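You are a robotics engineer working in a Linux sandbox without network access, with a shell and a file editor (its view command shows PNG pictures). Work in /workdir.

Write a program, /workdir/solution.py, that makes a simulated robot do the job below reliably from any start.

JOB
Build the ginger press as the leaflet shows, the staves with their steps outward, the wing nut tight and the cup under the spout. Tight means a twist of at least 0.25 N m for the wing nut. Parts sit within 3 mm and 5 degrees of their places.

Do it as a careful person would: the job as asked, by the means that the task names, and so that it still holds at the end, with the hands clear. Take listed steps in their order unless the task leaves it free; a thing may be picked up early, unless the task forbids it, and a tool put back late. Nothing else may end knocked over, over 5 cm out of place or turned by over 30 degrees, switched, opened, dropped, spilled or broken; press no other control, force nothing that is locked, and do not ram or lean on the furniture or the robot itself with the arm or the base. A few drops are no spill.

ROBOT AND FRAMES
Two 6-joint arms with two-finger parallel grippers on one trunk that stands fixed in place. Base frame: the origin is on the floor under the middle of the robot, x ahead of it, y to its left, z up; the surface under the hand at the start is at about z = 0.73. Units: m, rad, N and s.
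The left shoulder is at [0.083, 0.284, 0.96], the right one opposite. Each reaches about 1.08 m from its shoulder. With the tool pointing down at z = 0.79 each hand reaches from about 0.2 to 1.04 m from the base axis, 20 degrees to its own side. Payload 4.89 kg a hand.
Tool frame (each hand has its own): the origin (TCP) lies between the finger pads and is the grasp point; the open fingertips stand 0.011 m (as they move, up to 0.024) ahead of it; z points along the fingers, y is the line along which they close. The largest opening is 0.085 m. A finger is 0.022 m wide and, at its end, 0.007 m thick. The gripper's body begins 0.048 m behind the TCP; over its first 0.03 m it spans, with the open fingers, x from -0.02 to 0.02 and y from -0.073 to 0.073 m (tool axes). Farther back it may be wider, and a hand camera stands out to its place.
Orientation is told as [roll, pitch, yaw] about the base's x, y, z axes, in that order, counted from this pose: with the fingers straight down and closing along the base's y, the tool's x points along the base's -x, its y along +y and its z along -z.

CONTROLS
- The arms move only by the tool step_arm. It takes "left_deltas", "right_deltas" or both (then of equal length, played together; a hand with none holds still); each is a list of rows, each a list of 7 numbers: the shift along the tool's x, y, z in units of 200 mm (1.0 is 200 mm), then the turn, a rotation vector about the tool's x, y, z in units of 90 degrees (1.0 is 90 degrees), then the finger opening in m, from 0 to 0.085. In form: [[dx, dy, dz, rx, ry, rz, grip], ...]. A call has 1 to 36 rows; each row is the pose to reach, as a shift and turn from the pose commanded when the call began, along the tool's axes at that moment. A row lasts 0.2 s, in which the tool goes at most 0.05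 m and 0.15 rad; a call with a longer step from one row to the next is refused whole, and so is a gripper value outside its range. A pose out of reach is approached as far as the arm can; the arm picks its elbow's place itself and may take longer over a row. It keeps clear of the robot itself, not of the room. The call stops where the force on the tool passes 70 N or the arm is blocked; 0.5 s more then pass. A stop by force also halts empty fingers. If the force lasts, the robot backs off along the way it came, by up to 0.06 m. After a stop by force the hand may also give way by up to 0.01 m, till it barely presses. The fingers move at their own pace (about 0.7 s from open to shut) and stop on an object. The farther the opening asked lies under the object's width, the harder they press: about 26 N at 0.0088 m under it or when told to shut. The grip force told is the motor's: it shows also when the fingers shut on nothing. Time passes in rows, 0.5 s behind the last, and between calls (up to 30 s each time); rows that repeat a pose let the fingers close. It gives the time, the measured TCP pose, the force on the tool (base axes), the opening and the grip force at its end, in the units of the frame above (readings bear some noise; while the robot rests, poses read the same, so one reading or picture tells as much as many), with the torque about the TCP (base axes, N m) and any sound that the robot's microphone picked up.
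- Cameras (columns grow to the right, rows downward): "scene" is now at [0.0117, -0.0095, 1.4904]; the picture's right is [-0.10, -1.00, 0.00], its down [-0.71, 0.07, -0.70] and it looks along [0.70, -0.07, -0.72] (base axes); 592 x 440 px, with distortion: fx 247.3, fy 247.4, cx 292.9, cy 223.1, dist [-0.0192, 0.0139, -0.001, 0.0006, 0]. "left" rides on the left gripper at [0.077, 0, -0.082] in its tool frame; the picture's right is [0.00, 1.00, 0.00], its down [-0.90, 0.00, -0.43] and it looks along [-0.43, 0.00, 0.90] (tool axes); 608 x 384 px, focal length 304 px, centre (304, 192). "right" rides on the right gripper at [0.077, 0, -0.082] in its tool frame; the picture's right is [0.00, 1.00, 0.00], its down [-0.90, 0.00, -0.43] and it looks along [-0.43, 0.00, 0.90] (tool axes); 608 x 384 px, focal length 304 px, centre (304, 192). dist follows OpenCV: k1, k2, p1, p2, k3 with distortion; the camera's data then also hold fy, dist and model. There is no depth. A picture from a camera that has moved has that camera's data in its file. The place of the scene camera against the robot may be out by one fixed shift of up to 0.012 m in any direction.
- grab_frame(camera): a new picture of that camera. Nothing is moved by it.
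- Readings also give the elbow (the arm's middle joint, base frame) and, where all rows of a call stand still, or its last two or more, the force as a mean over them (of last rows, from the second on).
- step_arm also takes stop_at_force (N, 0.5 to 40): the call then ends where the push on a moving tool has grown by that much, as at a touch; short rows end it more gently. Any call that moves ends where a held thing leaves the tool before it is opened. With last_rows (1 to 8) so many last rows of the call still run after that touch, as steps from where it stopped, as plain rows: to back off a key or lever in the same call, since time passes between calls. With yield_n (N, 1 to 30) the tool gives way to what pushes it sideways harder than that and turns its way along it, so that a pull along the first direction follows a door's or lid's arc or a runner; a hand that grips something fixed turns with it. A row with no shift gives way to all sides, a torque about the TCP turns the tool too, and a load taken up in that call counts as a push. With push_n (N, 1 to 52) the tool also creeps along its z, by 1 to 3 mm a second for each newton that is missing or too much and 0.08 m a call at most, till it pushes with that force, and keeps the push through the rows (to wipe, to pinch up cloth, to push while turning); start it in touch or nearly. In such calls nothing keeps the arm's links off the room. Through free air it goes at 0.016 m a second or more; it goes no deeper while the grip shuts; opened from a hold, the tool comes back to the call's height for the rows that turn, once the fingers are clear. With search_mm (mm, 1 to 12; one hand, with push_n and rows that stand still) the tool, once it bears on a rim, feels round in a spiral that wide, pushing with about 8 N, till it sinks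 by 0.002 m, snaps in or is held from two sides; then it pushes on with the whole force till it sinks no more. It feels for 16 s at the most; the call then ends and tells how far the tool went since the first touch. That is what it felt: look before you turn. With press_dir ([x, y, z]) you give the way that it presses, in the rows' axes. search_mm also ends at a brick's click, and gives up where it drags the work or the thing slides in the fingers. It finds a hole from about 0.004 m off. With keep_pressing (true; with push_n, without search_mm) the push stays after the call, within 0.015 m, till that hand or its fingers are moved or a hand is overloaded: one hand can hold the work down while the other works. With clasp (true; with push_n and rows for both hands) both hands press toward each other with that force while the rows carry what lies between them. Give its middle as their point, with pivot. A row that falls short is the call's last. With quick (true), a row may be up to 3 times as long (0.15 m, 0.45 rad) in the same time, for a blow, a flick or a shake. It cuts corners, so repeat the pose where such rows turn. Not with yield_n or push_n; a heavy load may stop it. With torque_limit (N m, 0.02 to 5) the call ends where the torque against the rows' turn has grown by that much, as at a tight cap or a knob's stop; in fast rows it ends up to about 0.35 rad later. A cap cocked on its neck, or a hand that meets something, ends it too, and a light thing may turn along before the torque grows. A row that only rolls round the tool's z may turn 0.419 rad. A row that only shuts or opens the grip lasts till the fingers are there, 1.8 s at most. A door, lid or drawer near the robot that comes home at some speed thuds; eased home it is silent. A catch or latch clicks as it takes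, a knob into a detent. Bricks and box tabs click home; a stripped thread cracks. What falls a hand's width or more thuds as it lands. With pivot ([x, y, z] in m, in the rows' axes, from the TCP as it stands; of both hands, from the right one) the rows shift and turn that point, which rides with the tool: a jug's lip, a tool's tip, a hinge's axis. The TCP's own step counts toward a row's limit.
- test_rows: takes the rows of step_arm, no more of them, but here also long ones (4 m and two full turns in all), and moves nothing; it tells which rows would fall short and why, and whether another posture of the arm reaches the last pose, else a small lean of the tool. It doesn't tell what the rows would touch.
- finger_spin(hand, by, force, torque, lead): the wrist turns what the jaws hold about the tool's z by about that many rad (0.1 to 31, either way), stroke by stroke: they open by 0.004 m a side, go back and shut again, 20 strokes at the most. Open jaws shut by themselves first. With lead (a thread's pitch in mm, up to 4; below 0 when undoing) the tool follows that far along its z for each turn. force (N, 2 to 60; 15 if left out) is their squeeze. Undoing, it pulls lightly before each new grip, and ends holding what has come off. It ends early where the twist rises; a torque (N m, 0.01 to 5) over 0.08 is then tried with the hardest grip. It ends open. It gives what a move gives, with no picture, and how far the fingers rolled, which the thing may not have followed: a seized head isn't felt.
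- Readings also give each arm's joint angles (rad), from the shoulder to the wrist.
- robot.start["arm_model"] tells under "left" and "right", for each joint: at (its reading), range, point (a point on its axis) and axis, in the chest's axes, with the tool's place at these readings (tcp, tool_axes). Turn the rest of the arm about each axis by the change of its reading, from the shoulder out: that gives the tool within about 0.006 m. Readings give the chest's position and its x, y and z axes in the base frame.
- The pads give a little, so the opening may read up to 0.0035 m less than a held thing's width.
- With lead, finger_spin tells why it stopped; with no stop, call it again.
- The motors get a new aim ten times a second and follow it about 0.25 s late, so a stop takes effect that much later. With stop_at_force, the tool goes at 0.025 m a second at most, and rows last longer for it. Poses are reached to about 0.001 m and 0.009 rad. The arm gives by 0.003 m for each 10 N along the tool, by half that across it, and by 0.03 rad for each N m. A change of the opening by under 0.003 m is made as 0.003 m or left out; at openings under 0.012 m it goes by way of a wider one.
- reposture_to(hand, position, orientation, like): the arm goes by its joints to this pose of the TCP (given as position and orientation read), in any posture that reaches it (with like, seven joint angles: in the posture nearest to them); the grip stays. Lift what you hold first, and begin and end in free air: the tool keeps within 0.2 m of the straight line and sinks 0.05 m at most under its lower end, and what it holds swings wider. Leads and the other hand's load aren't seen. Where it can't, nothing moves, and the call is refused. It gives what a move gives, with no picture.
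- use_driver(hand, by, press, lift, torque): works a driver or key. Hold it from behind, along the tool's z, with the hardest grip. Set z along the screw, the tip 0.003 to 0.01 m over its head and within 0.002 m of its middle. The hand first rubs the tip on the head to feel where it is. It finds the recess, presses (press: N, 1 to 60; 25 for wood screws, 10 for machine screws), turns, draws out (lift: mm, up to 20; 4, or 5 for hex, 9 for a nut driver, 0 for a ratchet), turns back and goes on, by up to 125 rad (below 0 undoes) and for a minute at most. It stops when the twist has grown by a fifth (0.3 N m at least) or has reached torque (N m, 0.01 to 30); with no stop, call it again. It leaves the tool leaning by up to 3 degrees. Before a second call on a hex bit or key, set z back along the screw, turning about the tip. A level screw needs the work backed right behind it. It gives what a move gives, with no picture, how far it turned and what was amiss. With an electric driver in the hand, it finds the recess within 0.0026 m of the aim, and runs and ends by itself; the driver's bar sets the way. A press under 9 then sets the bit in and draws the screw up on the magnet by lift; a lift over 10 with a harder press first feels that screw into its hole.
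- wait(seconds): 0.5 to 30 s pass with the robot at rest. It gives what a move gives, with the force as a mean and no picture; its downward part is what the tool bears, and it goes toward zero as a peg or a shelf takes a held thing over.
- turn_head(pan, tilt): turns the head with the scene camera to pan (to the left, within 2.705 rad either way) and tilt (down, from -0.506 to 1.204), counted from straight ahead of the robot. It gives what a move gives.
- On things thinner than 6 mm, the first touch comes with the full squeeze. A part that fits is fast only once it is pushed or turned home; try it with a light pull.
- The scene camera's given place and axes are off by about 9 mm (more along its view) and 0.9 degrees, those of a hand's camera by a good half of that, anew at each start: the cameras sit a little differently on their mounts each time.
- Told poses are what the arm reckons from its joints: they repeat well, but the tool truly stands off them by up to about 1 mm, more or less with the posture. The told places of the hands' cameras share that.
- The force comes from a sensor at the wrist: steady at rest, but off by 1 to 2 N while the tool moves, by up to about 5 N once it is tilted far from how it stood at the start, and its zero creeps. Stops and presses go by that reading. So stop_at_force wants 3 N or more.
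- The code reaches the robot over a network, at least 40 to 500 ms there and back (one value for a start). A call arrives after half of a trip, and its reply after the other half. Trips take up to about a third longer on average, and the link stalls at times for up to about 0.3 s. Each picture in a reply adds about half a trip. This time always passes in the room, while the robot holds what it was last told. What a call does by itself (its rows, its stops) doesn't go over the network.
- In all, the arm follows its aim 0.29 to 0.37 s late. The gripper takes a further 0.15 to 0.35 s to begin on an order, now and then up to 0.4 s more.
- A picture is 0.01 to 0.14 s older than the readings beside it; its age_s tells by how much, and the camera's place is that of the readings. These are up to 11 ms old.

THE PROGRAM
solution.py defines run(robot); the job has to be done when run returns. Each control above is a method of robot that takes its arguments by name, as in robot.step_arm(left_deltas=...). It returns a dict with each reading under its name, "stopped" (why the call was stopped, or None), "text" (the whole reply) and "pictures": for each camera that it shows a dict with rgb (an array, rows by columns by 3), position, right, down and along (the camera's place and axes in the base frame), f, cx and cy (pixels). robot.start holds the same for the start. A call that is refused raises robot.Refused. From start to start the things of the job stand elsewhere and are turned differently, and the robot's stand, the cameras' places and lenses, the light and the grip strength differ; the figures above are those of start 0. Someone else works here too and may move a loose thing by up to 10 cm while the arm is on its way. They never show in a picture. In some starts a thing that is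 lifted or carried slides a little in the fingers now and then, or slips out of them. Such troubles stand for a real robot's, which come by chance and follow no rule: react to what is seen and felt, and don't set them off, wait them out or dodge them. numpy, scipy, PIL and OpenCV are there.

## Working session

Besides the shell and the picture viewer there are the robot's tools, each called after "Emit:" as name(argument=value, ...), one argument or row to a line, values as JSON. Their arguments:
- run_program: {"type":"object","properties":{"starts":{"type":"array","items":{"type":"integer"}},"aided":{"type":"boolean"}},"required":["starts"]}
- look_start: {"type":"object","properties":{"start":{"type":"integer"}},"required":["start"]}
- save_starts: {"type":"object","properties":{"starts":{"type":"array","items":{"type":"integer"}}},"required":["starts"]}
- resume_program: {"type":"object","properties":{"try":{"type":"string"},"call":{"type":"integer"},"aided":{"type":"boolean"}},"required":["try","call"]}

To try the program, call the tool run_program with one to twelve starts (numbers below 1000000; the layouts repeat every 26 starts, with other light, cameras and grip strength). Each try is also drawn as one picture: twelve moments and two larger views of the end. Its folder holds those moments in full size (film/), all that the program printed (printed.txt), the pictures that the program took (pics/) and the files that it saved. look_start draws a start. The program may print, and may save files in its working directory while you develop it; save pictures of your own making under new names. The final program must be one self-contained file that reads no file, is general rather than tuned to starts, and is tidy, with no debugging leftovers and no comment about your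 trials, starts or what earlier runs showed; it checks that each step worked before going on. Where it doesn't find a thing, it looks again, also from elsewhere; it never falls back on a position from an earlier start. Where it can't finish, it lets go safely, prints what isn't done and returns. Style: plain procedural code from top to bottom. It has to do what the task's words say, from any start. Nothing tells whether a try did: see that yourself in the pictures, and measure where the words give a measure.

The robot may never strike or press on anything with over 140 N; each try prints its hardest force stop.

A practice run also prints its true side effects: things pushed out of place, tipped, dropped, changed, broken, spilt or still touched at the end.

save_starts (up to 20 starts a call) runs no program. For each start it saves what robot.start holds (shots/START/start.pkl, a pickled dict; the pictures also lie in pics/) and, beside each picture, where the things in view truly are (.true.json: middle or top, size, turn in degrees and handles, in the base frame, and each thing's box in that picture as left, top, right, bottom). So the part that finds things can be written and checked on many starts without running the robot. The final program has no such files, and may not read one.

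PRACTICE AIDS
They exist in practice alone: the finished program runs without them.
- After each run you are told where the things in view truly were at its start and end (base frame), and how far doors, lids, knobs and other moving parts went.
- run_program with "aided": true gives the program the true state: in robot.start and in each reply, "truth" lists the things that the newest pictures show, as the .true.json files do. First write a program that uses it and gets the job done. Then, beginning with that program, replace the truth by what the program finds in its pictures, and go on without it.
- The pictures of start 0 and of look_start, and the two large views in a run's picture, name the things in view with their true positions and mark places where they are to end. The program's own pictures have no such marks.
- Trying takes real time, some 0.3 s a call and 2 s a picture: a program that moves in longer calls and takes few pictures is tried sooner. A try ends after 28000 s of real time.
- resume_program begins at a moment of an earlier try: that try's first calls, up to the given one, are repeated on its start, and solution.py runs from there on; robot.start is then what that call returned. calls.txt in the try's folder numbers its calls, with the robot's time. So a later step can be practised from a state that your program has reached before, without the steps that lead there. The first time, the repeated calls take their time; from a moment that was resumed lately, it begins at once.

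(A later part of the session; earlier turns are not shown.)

View /workdir/view/a.png

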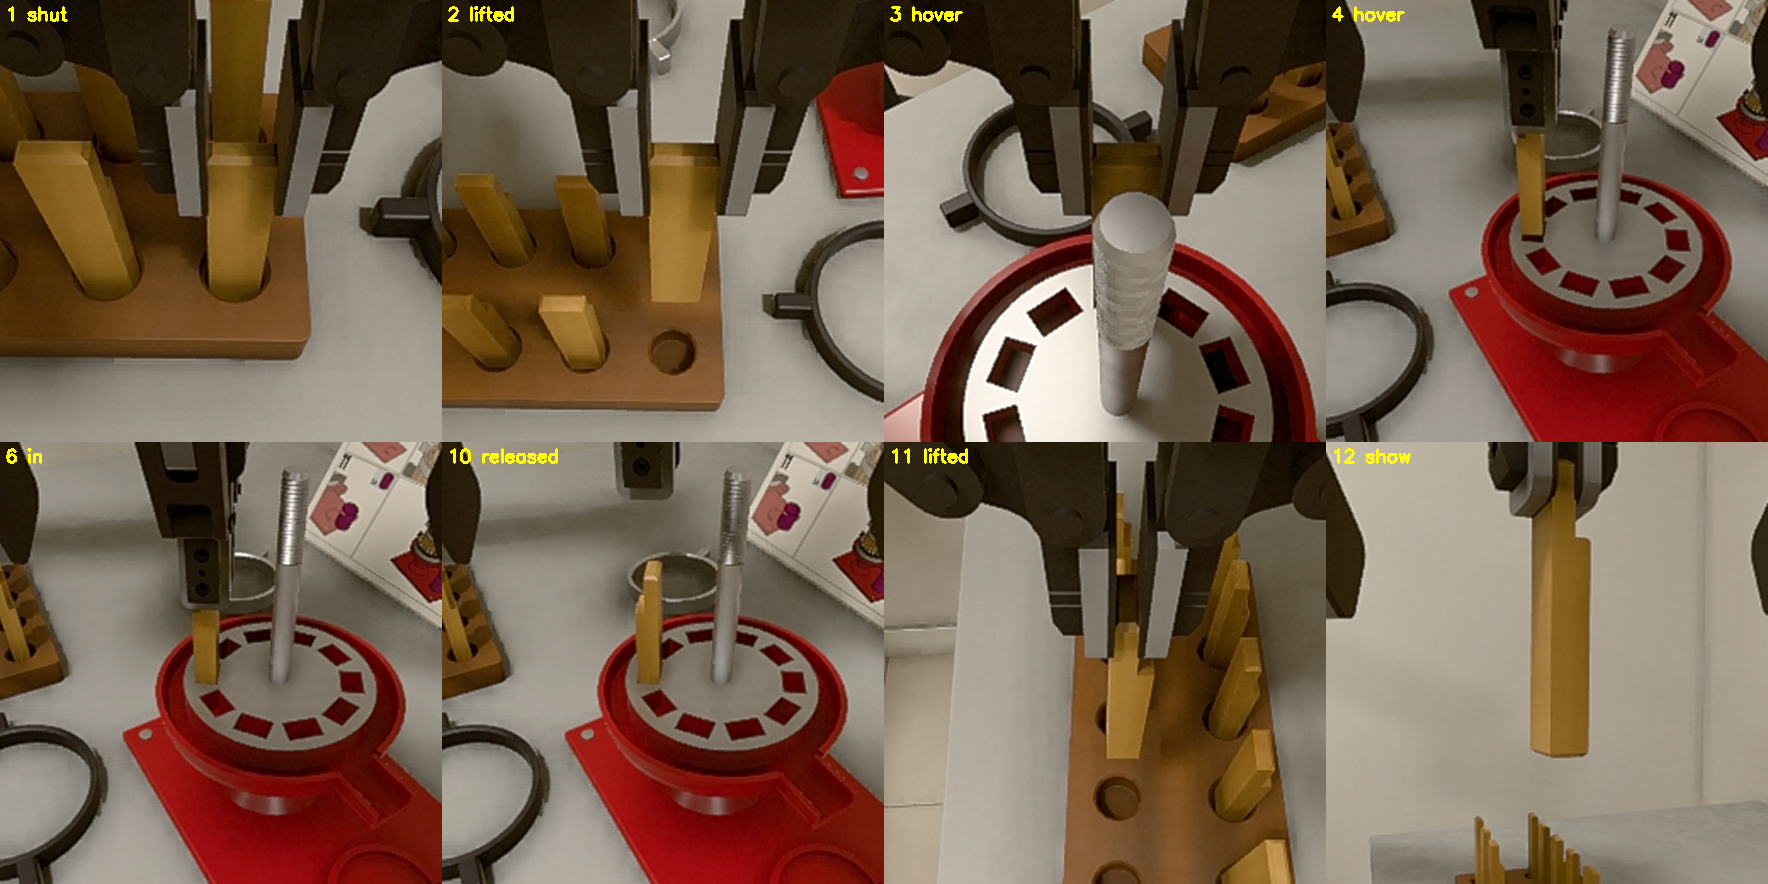

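```bash
cd /workdir && ls -la . src dev runs
```

```text
.:
total 60
drwxr-xr-x  9 agent agent  4096 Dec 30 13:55 .
drwxr-xr-x 22 root  root   4096 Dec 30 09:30 ..
drwxr-xr-x  2 agent agent  4096 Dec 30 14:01 dev
-rw-r--r--  1 agent agent   401 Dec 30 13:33 mont.py
drwxr-xr-x  2 agent agent  4096 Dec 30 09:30 pics
drwxr-xr-x  8 agent agent  4096 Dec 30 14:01 runs
drwxr-xr-x 28 agent agent  4096 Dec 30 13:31 shots
-rw-r--r--  1 agent agent 14433 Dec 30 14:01 solution.py
drwxr-xr-x  2 agent agent  4096 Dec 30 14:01 src
drwxr-xr-x  3 agent agent  4096 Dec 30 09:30 start0
drwxr-xr-x  2 agent agent  4096 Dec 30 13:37 view

dev:
total 55676
drwxr-xr-x 2 agent agent     4096 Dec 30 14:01 .
drwxr-xr-x 9 agent agent     4096 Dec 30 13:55 ..
-rw-r--r-- 1 agent agent     2679 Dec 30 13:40 base0.py
-rw-r--r-- 1 agent agent      316 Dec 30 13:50 cal10.pkl
-rw-r--r-- 1 agent agent      292 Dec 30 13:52 cal10left.pkl
-rw-r--r-- 1 agent agent      292 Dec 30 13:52 cal10right.pkl
-rw-r--r-- 1 agent agent      807 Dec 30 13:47 crop.py
-rw-r--r-- 1 agent agent     1050 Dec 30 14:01 exp_common.py
-rw-r--r-- 1 agent agent 56928284 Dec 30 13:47 log10.pkl
-rw-r--r-- 1 agent agent     2840 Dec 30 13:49 m1.py
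-rw-r--r-- 1 agent agent     4619 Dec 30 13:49 m2.py
-rw-r--r-- 1 agent agent     2735 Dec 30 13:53 m3.py
-rw-r--r-- 1 agent agent     1525 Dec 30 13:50 m4.py
-rw-r--r-- 1 agent agent     1368 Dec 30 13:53 m5.py
-rw-r--r-- 1 agent agent     2146 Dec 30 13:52 m6.py
-rw-r--r-- 1 agent agent     1570 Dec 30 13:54 m7.py
-rw-r--r-- 1 agent agent     1490 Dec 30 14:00 m8.py
-rw-r--r-- 1 agent agent     1822 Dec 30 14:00 m9.py
-rw-r--r-- 1 agent agent     1539 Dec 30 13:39 s1.py
-rw-r--r-- 1 agent agent      706 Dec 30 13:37 show.py

runs:
total 32
drwxr-xr-x 8 agent agent 4096 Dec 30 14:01 .
drwxr-xr-x 9 agent agent 4096 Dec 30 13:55 ..
drwxr-xr-x 3 agent agent 4096 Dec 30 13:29 002_start1
drwxr-xr-x 4 agent agent 4096 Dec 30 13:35 004_start0
drwxr-xr-x 4 agent agent 4096 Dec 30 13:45 005_start10
drwxr-xr-x 4 agent agent 4096 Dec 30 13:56 006_start10
drwxr-xr-x 4 agent agent 4096 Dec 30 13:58 007_start10
drwxr-xr-x 4 agent agent 4096 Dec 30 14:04 008_start10

src:
total 32
drwxr-xr-x 2 agent agent 4096 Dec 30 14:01 .
drwxr-xr-x 9 agent agent 4096 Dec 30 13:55 ..
-rw-r--r-- 1 agent agent 5883 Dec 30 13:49 p1_geom.py
-rw-r--r-- 1 agent agent 3005 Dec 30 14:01 p2a_arm.py
-rw-r--r-- 1 agent agent 5178 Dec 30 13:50 p3_fit.py
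-rw-r--r-- 1 agent agent 2122 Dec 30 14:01 p4_move.py
```

```bash
cd /workdir && cat src/p1_geom.py src/p2a_arm.py
```

```text
"""Builds the ginger press: pucks, staves, hoops, plate, block, washer, wing nut, cup.

Parts are found by fitting their solid models to the hand cameras' pictures. Poses are 4x4 matrices in the base frame.
"""
import cv2
import numpy as np
from scipy.spatial.transform import Rotation

UP = np.array([0.0, 0.0, 1.0])
DEG = np.pi / 180


# ---------------------------------------------------------------- poses

def frame(position=(0, 0, 0), turn=(0, 0, 0)):
    """A pose from a position and a rotation vector."""
    pose = np.eye(4)
    pose[:3, :3] = Rotation.from_rotvec(np.asarray(turn, float)).as_matrix()
    pose[:3, 3] = position
    return pose


def flat(x, y, z, yaw=0.0):
    return frame((x, y, z), (0, 0, yaw))


def inverse(pose):
    out = np.eye(4)
    out[:3, :3] = pose[:3, :3].T
    out[:3, 3] = -pose[:3, :3].T @ pose[:3, 3]
    return out


def carry(pose, points):
    return np.asarray(points, float) @ pose[:3, :3].T + pose[:3, 3]


def shifted(pose, shift):
    out = pose.copy()
    out[:3, 3] += shift
    return out


def nudged(pose, step):
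    """The pose shifted by step[:3] and turned about its own origin by step[3:], in base axes."""
    out = shifted(pose, step[:3])
    out[:3, :3] = Rotation.from_rotvec(np.asarray(step[3:], float)).as_matrix() @ pose[:3, :3]
    return out


def difference(goal, pose):
    """The step that nudges pose to goal."""
    turn = Rotation.from_matrix(goal[:3, :3] @ pose[:3, :3].T).as_rotvec()
    return np.r_[goal[:3, 3] - pose[:3, 3], turn]


def yaw_of(pose):
    return np.arctan2(pose[1, 0], pose[0, 0])


def tilt_of(pose):
    return np.arccos(np.clip(pose[2, 2], -1, 1))


def wrap(angle, period=2 * np.pi):
    return (angle + period / 2) % period - period / 2


def unit(vectors):
    return vectors / (np.linalg.norm(vectors, axis=-1, keepdims=True) + 1e-12)


def norm(vector):
    return float(np.linalg.norm(vector))


# ---------------------------------------------------------------- solids

def circle(radius, x=0.0, y=0.0, sides=32):
    angles = np.arange(sides) * 2 * np.pi / sides
    radius = radius * (1 + (np.pi / sides) ** 2 / 3)
    return np.c_[x + radius * np.cos(angles), y + radius * np.sin(angles)]


def rectangle(x0, x1, y0, y1):
    return np.array([[x0, y0], [x1, y0], [x1, y1], [x0, y1]], float)


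def prism(outline, z0, z1, hole=None, pose=np.eye(4), step=0.0015):
    """A convex outline drawn up from z0 to z1, with an optional convex hole.

    It holds its bounding planes, and points along its edges: each row is a point, its tangent, the normals of the
    two faces that meet there and a kind (0 smooth, 1 sharp, 2 rim of the hole).
    """
    planes, edges = [], []
    for inner, corners in enumerate([outline] if hole is None else [outline, hole]):
        corners = np.asarray(corners, float)
        corners = np.c_[corners, np.zeros(len(corners))]
        if np.cross(corners[1] - corners[0], corners[2] - corners[1])[2] < 0:
            corners = corners[::-1]
        sides = np.roll(corners, -1, 0) - corners
        normals = unit(np.cross(sides, UP))
        bounds = np.c_[normals, (normals * corners).sum(1)]
        planes.append(bounds if inner else np.vstack([bounds, [0, 0, 1, z1], [0, 0, -1, -z0]]))
        for k, (corner, side, normal) in enumerate(zip(corners, sides, normals)):
            count = max(1, round(norm(side) / step))
            for share in (np.arange(count) + 0.5) / count:
                for z, face in ((z0, -UP), (z1, UP)):
                    edges.append([*(corner + share * side + z * UP), *unit(side), *face,
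                                  *(-normal if inner else normal), 1 + inner])
            count = 0 if inner else max(1, round((z1 - z0) / step))
            for share in (np.arange(count) + 0.5) / max(count, 1):
                edges.append([*(corner + (z0 + share * (z1 - z0)) * UP), *UP, *normals[k - 1], *normal,
                              normal @ normals[k - 1] < 0.9])
    return moved([dict(planes=planes, edges=np.array(edges, float))], pose)[0]


def box(x0, x1, y0, y1, z0, z1, **options):
    return prism(rectangle(x0, x1, y0, y1), z0, z1, **options)


def moved(solids, pose):
    out = []
    for solid in solids:
        planes = []
        for bounds in solid["planes"]:
            normals = bounds[:, :3] @ pose[:3, :3].T
            planes.append(np.c_[normals, bounds[:, 3] + normals @ pose[:3, 3]])
        edges = solid["edges"].copy()
        edges[:, :12] = (edges[:, :12].reshape(-1, 3) @ pose[:3, :3].T).reshape(-1, 12)
        edges[:, :3] += pose[:3, 3]
        out.append(dict(planes=planes, edges=edges))
    return out


def first_hit(solids, eye, rays, grow=0.0):
    """For each ray from eye, the multiple of it at which it enters a solid; infinite where it enters none."""
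    nearest = np.full(len(rays), np.inf)
    for solid in solids:
        spans = []
        for bounds, sign in zip(solid["planes"], (1, -1)):
            slope = rays @ bounds[:, :3].T
            slope[np.abs(slope) < 1e-12] = 1e-12
            reach = (bounds[:, 3] + sign * grow - bounds[:, :3] @ eye) / slope
            spans.append((np.where(slope < 0, reach, -np.inf).max(1), np.where(slope > 0, reach, np.inf).min(1)))
        enter, leave = spans[0]
        if len(spans) > 1:
            enter = np.where((spans[1][0] <= enter) & (enter <= spans[1][1]), spans[1][1], enter)
        nearest = np.where((enter < leave) & (enter > 0), np.minimum(nearest, enter), nearest)
    return nearest


def gap(solids, points):
    """A lower bound of each point's distance to the solids; below zero inside."""
    nearest = np.full(len(points), np.inf)
    for solid in solids:
        depth = [(points @ bounds[:, :3].T - bounds[:, 3]).max(1) for bounds in solid["planes"]]
        nearest = np.minimum(nearest, depth[0] if len(depth) == 1 else np.maximum(depth[0], -depth[1]))
    return nearest


# ---------------------------------------------------------------- the robot

HANDS = {"left": 1, "right": -1}
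POINTING_DOWN = np.diag([-1.0, 1.0, -1.0])
FULL_OPENING = 0.085
UPPER_ARM, FOREARM, WRIST_LINK, WRIST_OFFSET, HAND_LENGTH = 0.425, 0.392, 0.1, 0.134, 0.242
ROLL_LIMIT = 2.98
CAMERA_AT = np.array([0.077, 0.0, -0.082])
CAMERA_ALONG = np.array([-0.4313, 0.0, 0.9022])


def shoulder(hand):
    return np.array([0.06, 0.42 * HANDS[hand], 0.96])


def posture(hand, pose):
    """The arm at a tool pose: spare reach, heading of its plane, the wrist's roll and the axes that the roll starts from."""
    axis = pose[:3, 2]
    wrist = pose[:3, 3] - HAND_LENGTH * axis - shoulder(hand)
    heading = np.arctan2(wrist[1], wrist[0]) + HANDS[hand] * np.arcsin(min(1, WRIST_OFFSET / norm(wrist[:2])))
    cos, sin = np.cos(heading), np.sin(heading)
    link = np.array([-axis[2] * cos, -axis[2] * sin, axis[0] * cos + axis[1] * sin])
    link /= norm(link)
    side = link[[1, 2, 0]] * axis[[2, 0, 1]] - link[[2, 0, 1]] * axis[[1, 2, 0]]
    end = wrist - WRIST_LINK * link
    span = np.array([end[0] * cos + end[1] * sin, end[2]])
    return dict(spare=UPPER_ARM + FOREARM - norm(span), heading=heading, span=span, link=link, side=side,
                roll=np.arctan2(-pose[:3, 0] @ side, -pose[:3, 0] @ link))


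def reachable(hand, pose, spare=0.004):
    arm = posture(hand, pose)
    return spare < arm["spare"] < 0.55 and abs(arm["roll"]) < ROLL_LIMIT


def leaning(position, yaw, lean=0.0):
    """A tool pose turned by yaw, its fingers pointing lean away from straight down and from the camera's side."""
    pose = flat(*position, yaw) @ frame(turn=(0, -lean, 0))
    pose[:3, :3] = pose[:3, :3] @ POINTING_DOWN
    return pose


def between(hand, start, goal, stride, swing):
    """Poses from start to goal on a straight line, with the wrist rolling the way that its joint allows."""
    rolls = [posture(hand, pose)["roll"] for pose in (start, goal)]
    step = difference(goal, start)
    if abs(rolls[1] - rolls[0]) < 1.0:
        count = int(max(norm(step[:3]) / stride, norm(step[3:]) / swing)) + 1
        return [nudged(start, step * k / count) for k in range(1, count + 1)]
    count = int(max(norm(step[:3]) / stride, (abs(rolls[1] - rolls[0]) + 2 * norm(step[:3])
                                              + 2 * norm(goal[:3, 2] - start[:3, 2])) / swing)) + 1
    poses = []
    for share in np.arange(1, count + 1) / count:
        pose = shifted(start, step[:3] * share)
        pose[:3, 2] = unit(start[:3, 2] * (1 - share) + goal[:3, 2] * share)
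        arm, roll = posture(hand, pose), rolls[0] + (rolls[1] - rolls[0]) * share
        pose[:3, 0] = -np.cos(roll) * arm["link"] - np.sin(roll) * arm["side"]
        pose[:3, 1] = np.cross(pose[:3, 2], pose[:3, 0])
        poses.append(pose)
    return poses


def fingertip(width):
    """How far the fingertips stand ahead of the TCP at this opening."""
    return np.sqrt(0.0571 ** 2 - (width / 2 - 0.0055) ** 2) - 0.0325
```

```bash
cd /workdir && cat src/p3_fit.py src/p4_move.py dev/exp_common.py
```

```text
# ---------------------------------------------------------------- fitting models to pictures

def project(view, points):
    local = carry(inverse(view["camera"]), points)
    return local[:, :2] / np.maximum(local[:, 2:], 1e-3) * view["f"] + view["centre"]


def rays_through(view, pixels):
    pixels = np.atleast_2d(pixels)
    return np.c_[(pixels - view["centre"]) / view["f"], np.ones(len(pixels))] @ view["camera"][:3, :3].T


def on_level(view, pixels, z):
    """Where the pixels' rays meet the height z."""
    eye, rays = view["camera"][:3, 3], rays_through(view, pixels)
    return eye + rays * ((z - eye[2]) / np.minimum(rays[:, 2], -1e-3))[:, None]


def sample(image, pixels):
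    grid = np.asarray(pixels, np.float32).reshape(len(pixels), -1, 2)
    values = cv2.remap(image, grid[..., 0], grid[..., 1], cv2.INTER_LINEAR, borderMode=cv2.BORDER_REPLICATE)
    return values.reshape(np.shape(pixels)[:-1] + image.shape[2:])


def visible_edges(view, model, pose, blockers=()):
    """The model's edge points in plain sight: their rows, pixels, normals in the picture and which lie on its outline.

    On the outline the normal points away from the model.
    """
    edges = np.vstack([solid["edges"] for solid in model])
    eye = view["camera"][:3, 3]
    own_eye = carry(inverse(pose), eye)
    towards = unit(own_eye - edges[:, :3])
    first, second = (edges[:, 6:9] * towards).sum(1), (edges[:, 9:12] * towards).sum(1)
    crease = (np.minimum(first, second) > 0.12) & (edges[:, 12] > 0)
    rows = np.flatnonzero((first * second < 0) | crease)
    rows = rows[first_hit(model, own_eye, edges[rows, :3] - own_eye, -0.0002) > 0.999]
    points = carry(pose, edges[rows, :3])
    pixels = project(view, points)
    along = unit(project(view, points + 1e-4 * edges[rows, 3:6] @ pose[:3, :3].T) - pixels)
    normals = np.c_[-along[:, 1], along[:, 0]]
    depth = carry(inverse(view["camera"]), points)[:, 2]
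    height, width = view["rgb"].shape[:2]
    keep = (depth > 0.03) & np.all((pixels > 5) & (pixels < [width - 6, height - 6]), axis=1)
    keep &= first_hit(list(blockers) + view["gripper"], eye, points - eye, 0.0006) > 0.985
    sides = [np.isfinite(first_hit(model, own_eye, rays_through(view, pixels + way * normals) @ pose[:3, :3]))
             for way in (-1.5, 1.5)]
    normals[sides[1] & ~sides[0]] *= -1
    outline = sides[0] != sides[1]
    keep &= first_hit(view["gripper"], eye, rays_through(view, pixels + 2.5 * normals)) > depth * 0.985
    return rows[keep], pixels[keep], normals[keep], outline[keep]


def find_edges(image, pixels, normals, reach, falling=False):
    """The offset along each normal of the best edge within reach pixels, and its strength."""
    offsets = np.arange(-reach - 1.5, reach + 1.51, 0.5)
    lines = pixels[:, None] + offsets[None, :, None] * normals[:, None]
    across = np.c_[-normals[:, 1], normals[:, 0]][:, None]
    profile = sum(sample(image, lines + k * across) for k in (-1, 0, 1)).reshape(len(pixels), len(offsets), -1) / 3
    change, offsets = profile[:, 2:] - profile[:, :-2], offsets[1:-1]
    slope = np.maximum(-change[..., 0], 0) if falling else np.sqrt((change ** 2).mean(2))
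    best = 1 + np.argmax(slope[:, 1:-1] * np.exp(-0.5 * (offsets[1:-1] / reach) ** 2), axis=1)
    before, peak, after = (slope[np.arange(len(pixels)), best + k] for k in (-1, 0, 1))
    true_peak = (peak >= before) & (peak >= after)
    fine = 0.25 * (before - after) / np.minimum(before - 2 * peak + after, -1e-6)
    return offsets[best] + fine * true_peak, peak * true_peak


def match_edges(view, model, pose, reach, mask=None, blockers=()):
    """Pairs model edge points with picture edges: rows, points, target pixels, normals and weights.

    With a mask (the part's colour) only the outline is paired, with the mask's border.
    """
    rows, pixels, normals, outline = visible_edges(view, model, pose, blockers)
    if mask is not None:
        rows, pixels, normals, outline = rows[outline], pixels[outline], normals[outline], outline[outline]
    points = np.vstack([solid["edges"] for solid in model])[rows, :3]
    if not len(rows):
        return rows, points, pixels, normals, np.zeros(0)
    if mask is None:
        offsets, strength = find_edges(view["tone"], pixels, normals, reach)
        weights = np.clip(strength / 0.08 - 0.25, 0, 1) * np.where(outline, 1.0, 0.6)
    else:
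        offsets, strength = find_edges(mask, pixels, normals, reach, falling=True)
        weights = np.clip(strength / 0.12 - 0.25, 0, 1)
    return rows, points, pixels + offsets[:, None] * normals, normals, weights


def solve(misfit, weights, spread, start, scale):
    """Robust least squares: the parameters that make misfit small, with a prior of the given spread round zero."""
    x = np.array(start, float)
    slopes = np.array([(misfit(x + 1e-6 * axis) - misfit(x)) / 1e-6 for axis in np.eye(len(x))]).T
    prior = np.diag((2 * scale / np.asarray(spread, float)) ** 2)
    for _ in range(6):
        errors = misfit(x)
        weighted = slopes.T * (weights / (1 + (errors / scale) ** 2))
        x = x - np.linalg.solve(weighted @ slopes + prior, weighted @ errors + prior @ x)
    return x

# ---------------------------------------------------------------- moving

def note(job, reply):
    """Takes the readings of a reply over."""
    job["reply"] = reply
    for hand in HANDS:
        pose = frame(reply[hand + "_position"])
        pose[:3, :3] = Rotation.from_euler("xyz", reply[hand + "_orientation"]).as_matrix() @ POINTING_DOWN
        job["tool"][hand] = pose
        job["width"][hand] = reply[hand + "_grip_width"]
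        lag = difference(pose, job["aim"].get(hand, pose))
        if hand not in job["aim"] or norm(lag[:3]) > 0.0025 or norm(lag[3:]) > 0.02:
            job["aim"][hand] = pose
    return reply


def play(job, hand, poses, **options):
    """Sends the poses as rows, in as few calls as it may. Returns why the arm stopped early, if it did."""
    poses = list(poses)
    while poses:
        start, rows = inverse(job["aim"][hand]), []
        for pose in poses[:36]:
            step = difference(start @ pose, np.eye(4))
            if rows and norm(step[3:]) > 2.7:
                break
            rows.append([*(step[:3] / 0.2), *(step[3:] / (np.pi / 2)), job["grip"][hand]])
        job["aim"][hand] = poses[len(rows) - 1]
        poses = poses[len(rows):]
        reply = note(job, job["robot"].step_arm(**{hand + "_deltas": rows}, **options))
        if reply["stopped"]:
            job["aim"][hand] = job["tool"][hand]
            return reply["stopped"]
    return None


def move(job, hand, goal, stride=0.02, swing=0.08, **options):
    """A straight move, at most stride metres and swing radians a row."""
    return play(job, hand, between(hand, job["aim"][hand], goal, stride, swing), **options)


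def set_grip(job, hand, opening):
    job["grip"][hand] = float(np.clip(opening, 0, FULL_OPENING))
    play(job, hand, [job["aim"][hand]] * 2)
    for _ in range(3):
        before = job["width"][hand]
        note(job, job["robot"].wait(seconds=0.5))
        if abs(job["width"][hand] - before) < 0.0004:
            break
    return job["width"][hand]


def force_on(job, hand):
    return np.array(note(job, job["robot"].wait(seconds=0.5))[hand + "_mean force"])
import pickle
LOG=[]
def snap(job,cam,tag=''):
    r=job['robot'].grab_frame(camera=cam)
    LOG.append(dict(tag=tag,cam=cam,pic=r['pictures'][cam],state={k:v for k,v in job['reply'].items() if k not in('pictures','text','truth')},truth=r.get('truth')))
    pickle.dump(LOG,open('log.pkl','wb'))
    return r
def say(*a):
    with open('out.txt','a') as f: print(*[np.round(x,4).tolist() if isinstance(x,(np.ndarray,float)) else x for x in a],file=f)
def start(robot):
    job=dict(robot=robot,tool={},width={},aim={},grip={})
    note(job,robot.start); job['grip']=dict(job['width'])
    for h in HANDS: job['grip'][h]=min(0.085,job['grip'][h])
    return job
def tipat(p,yaw,lean,w):
    T=leaning(p,yaw*DEG,lean*DEG); return shifted(T,-T[:3,2]*fingertip(w))
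def lookat(p,yaw,lean,d):
    T=leaning(p,yaw*DEG,lean*DEG); return shifted(T,-T[:3,:3]@(CAMERA_AT+CAMERA_ALONG*d))
def fast(job,h,T):
    if not reachable(h,T): say('unreachable',h,T[:3,3],posture(h,T)['spare'],posture(h,T)['roll'])
    s=move(job,h,T,0.035,0.13)
    if s: say('STOP',s)
```

```bash
cd /workdir && ls runs/* start0/pics shots/0 shots/0/pics view | head -120; cat dev/m2.py dev/m3.py dev/m9.py dev/show.py dev/crop.py
```

```text
runs/002_start1:
pics

runs/004_start0:
calls.txt
film
film.png
log.pkl
pics
printed.txt
solution.py

runs/005_start10:
calls.txt
film
film.png
log.pkl
pics
printed.txt
solution.py

runs/006_start10:
calls.txt
film
film.png
out.txt
pics
printed.txt
solution.py

runs/007_start10:
calls.txt
film
film.png
out.txt
pics
printed.txt
solution.py

runs/008_start10:
calls.txt
film
film.png
log.pkl
out.txt
pics
printed.txt
solution.py

shots/0:
pics
start.pkl

shots/0/pics:
000_left.json
000_left.png
000_left.true.json
000_right.json
000_right.png
000_right.true.json
000_scene.json
000_scene.png
000_scene.true.json

start0/pics:
000_left.json
000_left.png
000_right.json
000_right.png
000_scene.json
000_scene.png

view:
a.png
b.png
m0.png
m12.png
m18.png
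m24.png
m6.png
mall.png
import sys,pickle; sys.path.insert(0,'/workdir/src')
from p1_geom import *
from scipy.optimize import least_squares
L=pickle.load(open('/workdir/dev/log10.pkl','rb'))
def told(p):
    T=np.eye(4); T[:3,:3]=Rotation.from_matrix(np.c_[p['right'],p['down'],p['along']]).as_matrix(); T[:3,3]=p['position']; return T
def proj(T,P,f=304.3,c=(303.5,191.5)):
    q=carry(inverse(T),P); return q[:,:2]/q[:,2:]*f+c
def ray(T,uv,f=304.3,c=(303.5,191.5)):
    return np.c_[(np.atleast_2d(uv)-c)/f,np.ones(len(np.atleast_2d(uv)))]@T[:3,:3].T
def search(img,uv,n,reach,signed=False):
    s=np.arange(-reach-1.5,reach+1.51,0.5); t=np.c_[-n[:,1],n[:,0]]
    prof=0
    for k in (-1,0,1):
        g=(uv[:,None]+s[None,:,None]*n[:,None]+k*t[:,None]).astype(np.float32)
        prof=prof+cv2.remap(img,g[...,0],g[...,1],cv2.INTER_LINEAR).reshape(len(uv),len(s),-1)/3
    d=prof[:,2:]-prof[:,:-2]; s=s[1:-1]
    g=np.maximum(-d[...,0],0) if signed else np.linalg.norm(d,axis=2)
    k=1+np.argmax(g[:,1:-1]*np.exp(-0.5*(s[1:-1]/reach)**2),1); i=np.arange(len(uv))
    a,b,c=g[i,k-1],g[i,k],g[i,k+1]; ok=(b>=a)&(b>=c)
    return s[k]+0.25*(a-c)/np.minimum(a-2*b+c,-1e-6)*ok,b*ok
def press_pts(R,sr,st,Rd):
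    P=[];T=[]
    for k in range(10):
        A=flat(0,0,0,k*36*DEG)
        for u in (-.55,-.18,.18,.55):
            for p,t in (((R+sr,u*st,0),(0,-1,0)),((R-sr,u*st,0),(0,1,0)),((R+u*sr,st,0),(1,0,0)),((R+u*sr,-st,0),(-1,0,0))):
                P.append(carry(A,p)); T.append(A[:3,:3]@t)
    for a in np.arange(80)*4.5*DEG: P.append([Rd*np.cos(a),Rd*np.sin(a),0]); T.append([-np.sin(a),np.cos(a),0])
    return np.array(P),np.array(T)
def draw(im,uvs,sc=3,col=(0,255,0)):
    for u in uvs:
        cv2.circle(im,(int(((u[0]+.5)*sc-.5)*16),int(((u[1]+.5)*sc-.5)*16)),12,col,-1,cv2.LINE_AA,4)
if __name__=='__main__':
    idx=[i for i,l in enumerate(L) if l['tag']=='press']+[9]
    # independent 2D alignment per view
    P,T=press_pts(0.0365,0.006,0.0085,0.048); obs=[]
    for i in idx:
        C=told(L[i]['pic']); g=cv2.GaussianBlur(L[i]['pic']['rgb'][...,1].astype(np.float32),(0,0),1.0)
        uv=proj(C,P+[0.81,-0.01,0.805]); d=unit(proj(C,P+1e-4*T+[0.81,-0.01,0.805])-uv); n=np.c_[-d[:,1],d[:,0]]
        if ((uv[-1]-uv.mean(0))@n[-1])<0: n=-n
        best=(-1,)
        for sc in (0.92,0.96,1,1.04,1.08):
          u2=uv.mean(0)+(uv-uv.mean(0))*sc
          K=np.zeros(g.shape,np.float32); off=np.round(uv.mean(0))
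          K=np.zeros((201,201),np.float32)
          for sg in (1,-1):
            q=np.round(u2-off+100-sg*1.5*n).astype(int); np.add.at(K,(q[:,1],q[:,0]),sg)
          r=cv2.filter2D(g,-1,K); o=off.astype(int); w=r[o[1]-40:o[1]+41,o[0]-40:o[0]+41]; k=np.unravel_index(w.argmax(),w.shape)
          if w.max()>best[0]: best=(w.max(),u2+np.array(k[::-1])-40,sc)
        obs.append(best[1]); print(i,int(best[0]),best[2],end='; ')
    def cam(x,i):
        m=x[8:14] if L[i]['cam']=='left' else x[14:20]
        return told(L[i]['pic'])@frame(m[:3],m[3:])
    x=np.r_[0.81,-0.01,0.805,0,0.0365,0.006,0.0085,0.048,np.zeros(13)]
    def r0(y):
        z=x.copy(); z[:4]=y[:4]; z[8:20]=y[4:]
        return np.r_[np.concatenate([(proj(cam(z,i),carry(flat(*z[:4]),P))-o).ravel() for i,o in zip(idx,obs)]),y[4:]*300]
    y=least_squares(r0,np.r_[x[:4],x[8:20]]).x; x[:4]=y[:4]; x[8:20]=y[4:]; print(x.round(4))
    for free in (0,0,0,0,1,0):
      for reach in (3,2):
        M=[]
        for i in idx:
            P,T=press_pts(*x[4:8]); W=flat(*x[:4]); C=cam(x,i)
            uv=proj(C,carry(W,P),304.3+x[20]); d=unit(proj(C,carry(W,P+1e-4*T),304.3+x[20])-uv); n=np.c_[-d[:,1],d[:,0]]
            if ((uv[-1]-uv.mean(0))@n[-1])<0: n=-n
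            s,w=search(L[i]['pic']['rgb'].astype(np.float32)@np.float32([.3,.59,.11]),uv,n,reach,True)
            eye=carry(inverse(W),C[:3,3]); vis=np.isinf(first_hit([prism(circle(0.0075),0,0.13)],eye,P-eye))
            M.append((i,uv+s[:,None]*n,n,(w>12)*vis))
        def r1(x):
            P,T=press_pts(*x[4:8]); Q=carry(flat(*x[:4]),P)
            return np.r_[np.concatenate([((proj(cam(x,i),Q,304.3+x[20]*free)-t)*n).sum(1)*w for i,t,n,w in M]),x[20]*(1-free)]
        s=least_squares(r1,x,loss='soft_l1',f_scale=0.3,x_scale='jac'); x=s.x
      print('rms',np.median(abs(s.fun[s.fun!=0])).round(3),(x*1000).round(2).tolist())
    pickle.dump(x,open('/workdir/dev/cal10.pkl','wb'))
    for i,t,n,w in M:
        P,T=press_pts(*x[4:8]); Q=carry(flat(*x[:4]),P)
        r=least_squares(lambda d:((proj(cam(x,i),Q+d)-t)*n).sum(1)*w,np.zeros(3),loss='soft_l1',f_scale=.3)
        print(i,L[i]['cam'],(r.x*1000).round(2),np.median(abs(r.fun[w>0])).round(3),int(w.sum()))
import sys,pickle; sys.path.insert(0,'/workdir/src')
exec(open('/workdir/src/p1_geom.py').read()); exec(open('/workdir/src/p3_fit.py').read())
L=pickle.load(open('/workdir/dev/log10.pkl','rb')); X=pickle.load(open('/workdir/dev/cal10.pkl','rb'))
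def told(p):
    T=np.eye(4); T[:3,:3]=Rotation.from_matrix(np.c_[p['right'],p['down'],p['along']]).as_matrix(); T[:3,3]=p['position']; return T
def V(i):
    l=L[i]; m=np.array([4.19,0.25,3.2,-14.25,6.86,-6.68] if l['cam']=='left' else [2.61,0.79,5.9,-4.15,4.09,6.96])/1000
    rgb=l['pic']['rgb']
    return dict(camera=shifted(told(l['pic'])@frame(m[:3],m[3:]),[-.0003,0,.0005] if l['cam']=='left' else [.0003,0,.0005]),f=304.3,centre=np.array([303.5,191.5]),rgb=rgb,tone=np.sqrt(rgb.astype(np.float32)/np.median(rgb))*2,gripper=[],i=i)
def overlay(vs,fn,out,sc=3,w=150,h=140,cols=5):
    ims=[]
    for v in vs:
        model,pose=fn(v) if callable(fn) else fn
        r,px,n,o=visible_edges(v,model,pose); c=np.round((px.min(0)+px.max(0))/2).astype(int)
        im=cv2.getRectSubPix(np.ascontiguousarray(v['rgb'][...,::-1]),(w,h),(c[0]-.5,c[1]-.5)); im=(255*(im/255.)**0.7).astype(np.uint8)
        im=cv2.resize(im,None,fx=sc,fy=sc,interpolation=cv2.INTER_CUBIC)
        for u,k in zip(px-c+[w/2,h/2],o): cv2.circle(im,(int(((u[0]+.5)*sc-.5)*16),int(((u[1]+.5)*sc-.5)*16)),13,(0,255,0) if k else (255,255,0),-1,cv2.LINE_AA,4)
        ims.append(im[::-1,::-1])
    while len(ims)%cols: ims.append(ims[0]*0)
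    im=np.vstack([np.hstack(ims[i:i+cols]) for i in range(0,len(ims),cols)])
    if out: cv2.imwrite(out,im)
    return im
def fitdims(build,x,vs,reaches=(8,5,3,2,2,1.5,1.5),spread=0.003,chroma=0):
    x=np.array(x,float); x0=x.copy()
    for it,reach in enumerate(reaches):
        model,pose=build(x)
        def mask(v):
            a=v['rgb'].astype(np.float32); a/=np.median(a.reshape(-1,3),0); return cv2.GaussianBlur(np.clip((a.max(2)-a.min(2))/(a.max(2)+.1)*2,0,1),(0,0),1)
        M=[match_edges(v,model,pose,reach,mask(v) if it<chroma else None) for v in vs]
        def err(x):
            model,pose=build(x); E=np.vstack([s['edges'] for s in model])
            return np.concatenate([((project(v,carry(pose,E[m[0],:3]))-m[2])*m[3]).sum(1) for v,m in zip(vs,M)])
        e=err(x); J=np.array([(err(x+1e-8*a)-e)/1e-8 for a in np.eye(len(x))]).T; w=np.concatenate([m[4] for m in M])
        x=x0+solve(lambda d:e+J@(d+x0-x),w,np.broadcast_to(spread,x.shape),x-x0,max(0.4,reach/4))
    print('med',np.median(abs(e[w>0.5])).round(2),(x*1000).round(2).tolist()); return x
def tri(*obs):
    A=0;B=0
    for i,u,v in obs:
        w=V(i); r=unit(rays_through(w,[607-u,383-v])[0]); M=np.eye(3)-np.outer(r,r); A=A+M; B=B+M@w['camera'][:3,3]
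    return np.linalg.solve(A,B)
exec(open('/workdir/dev/m2.py').read().split("if __name__")[0])
import json
P,T=press_pts(0.038,0.0058,0.00855,0.0506)
for s in range(26):
    d=pickle.load(open(f'/workdir/shots/{s}/start.pkl','rb')); p=d['pictures']['scene']; C=told(p)
    K=np.array([[p['f'],0,p['cx']-.5],[0,p['fy'],p['cy']-.5],[0,0,1]])
    def pr(Q): return cv2.projectPoints(carry(inverse(C),Q),np.zeros(3),np.zeros(3),K,p['dist'])[0][:,0]
    def hit(uv,z):
        r=np.c_[cv2.undistortPoints(np.array(uv,float).reshape(-1,1,2),K,p['dist'])[:,0],np.ones(len(uv))]@C[:3,:3].T; return C[:3,3]+r*((z-C[2,3])/r[:,2])[:,None]
    a=p['rgb'].astype(np.float32); a/=np.median(a[150:300,150:400].reshape(-1,3),0)
    red=np.clip((a[...,0]-np.maximum(a[...,1],a[...,2]))/(a.max(2)+.1)*2-.3,0,1)
    xs=np.arange(.6,1.05,.002); ys=np.arange(-.3,.3,.002); G=np.stack(np.meshgrid(xs,ys,indexing='ij'),-1).reshape(-1,2)
    u=pr(np.c_[G,np.full(len(G),.81)]).reshape(len(xs),len(ys),2).astype(np.float32); top=cv2.remap(red,u[...,0],u[...,1],1)
    r=np.hypot(*np.mgrid[-35:36,-35:36])*.002; k=((r>.053)&(r<.065))/((r>.053)&(r<.065)).sum()-(r<.048)/(r<.048).sum()
    sc=cv2.filter2D(top,-1,k); i,j=np.unravel_index(sc.argmax(),sc.shape); c=np.array([xs[i],ys[j]])
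    # scene bias from the pucks and plate
    e=[]
    for t in json.load(open(f'/workdir/shots/{s}/pics/000_scene.true.json'))['things']:
        if t['name'].startswith('puck'):
            uv=pr([t['centre']])[0]; x0,y0=np.round(uv).astype(int)-14; w=a[y0:y0+29,x0:x0+29]; m=((w[...,1]-w[...,2])/(w.max(2)+.1)>.2)
            if m.sum()>30: e.append(hit([np.argwhere(m).mean(0)[::-1]+[x0,y0]],.74)[0,:2]-t['centre'][:2])
    c=c-np.mean(e,0)*.9
    print(s,c.round(3),'L %.3f R %.3f'%(np.hypot(c[0]-.06,c[1]-.42),np.hypot(c[0]-.06,c[1]+.42)),round(sc.max(),2),end=' | ' if s%2==0 else '\n')
import sys,pickle,cv2,numpy as np
# show.py log.pkl out.png cols scale rot idx...
L=pickle.load(open(sys.argv[1],'rb')); out=sys.argv[2]; cols=int(sys.argv[3]); sc=float(sys.argv[4]); rot=int(sys.argv[5])
idx=[int(a) for a in sys.argv[6:]] or range(len(L))
ims=[]
for i in idx:
    im=L[i]['pic']['rgb'][:,:,::-1]
    if im.shape[0]!=384: im=cv2.resize(im,(608,384))
    if rot: im=im[::-1,::-1]
    im=cv2.resize(im,None,fx=sc,fy=sc,interpolation=cv2.INTER_CUBIC if sc>1 else cv2.INTER_AREA)
    cv2.putText(im,f"{i} {L[i]['tag']}",(5,20),0,0.6,(0,255,255),2); ims.append(im)
while len(ims)%cols: ims.append(ims[0]*0)
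cv2.imwrite(out,np.vstack([np.hstack(ims[i:i+cols]) for i in range(0,len(ims),cols)]))
import sys,pickle,cv2,numpy as np
# crop.py log out cols scale w h idx[:cx:cy]...
L=pickle.load(open(sys.argv[1],'rb')); out=sys.argv[2]; cols=int(sys.argv[3]); sc=float(sys.argv[4]); w=int(sys.argv[5]); h=int(sys.argv[6])
ims=[]
for a in sys.argv[7:]:
    a=[int(x) for x in a.split(':')]; i=a[0]; cx,cy=a[1:3] if len(a)>1 else (304,192)
    im=L[i]['pic']['rgb'][::-1,::-1,::-1]
    im=cv2.getRectSubPix(np.ascontiguousarray(im),(w,h),(cx+.5*((w+1)%2),cy+.5*((h+1)%2)))
    im=(255*(im/255.)**0.75).astype(np.uint8)
    im=cv2.resize(im,None,fx=sc,fy=sc,interpolation=cv2.INTER_CUBIC)
    cv2.putText(im,f"{i} {L[i].get('tag','')}",(5,20),0,0.6,(0,255,255),2); ims.append(im)
while len(ims)%cols: ims.append(ims[0]*0)
cv2.imwrite(out,np.vstack([np.hstack(ims[i:i+cols]) for i in range(0,len(ims),cols)]))
```

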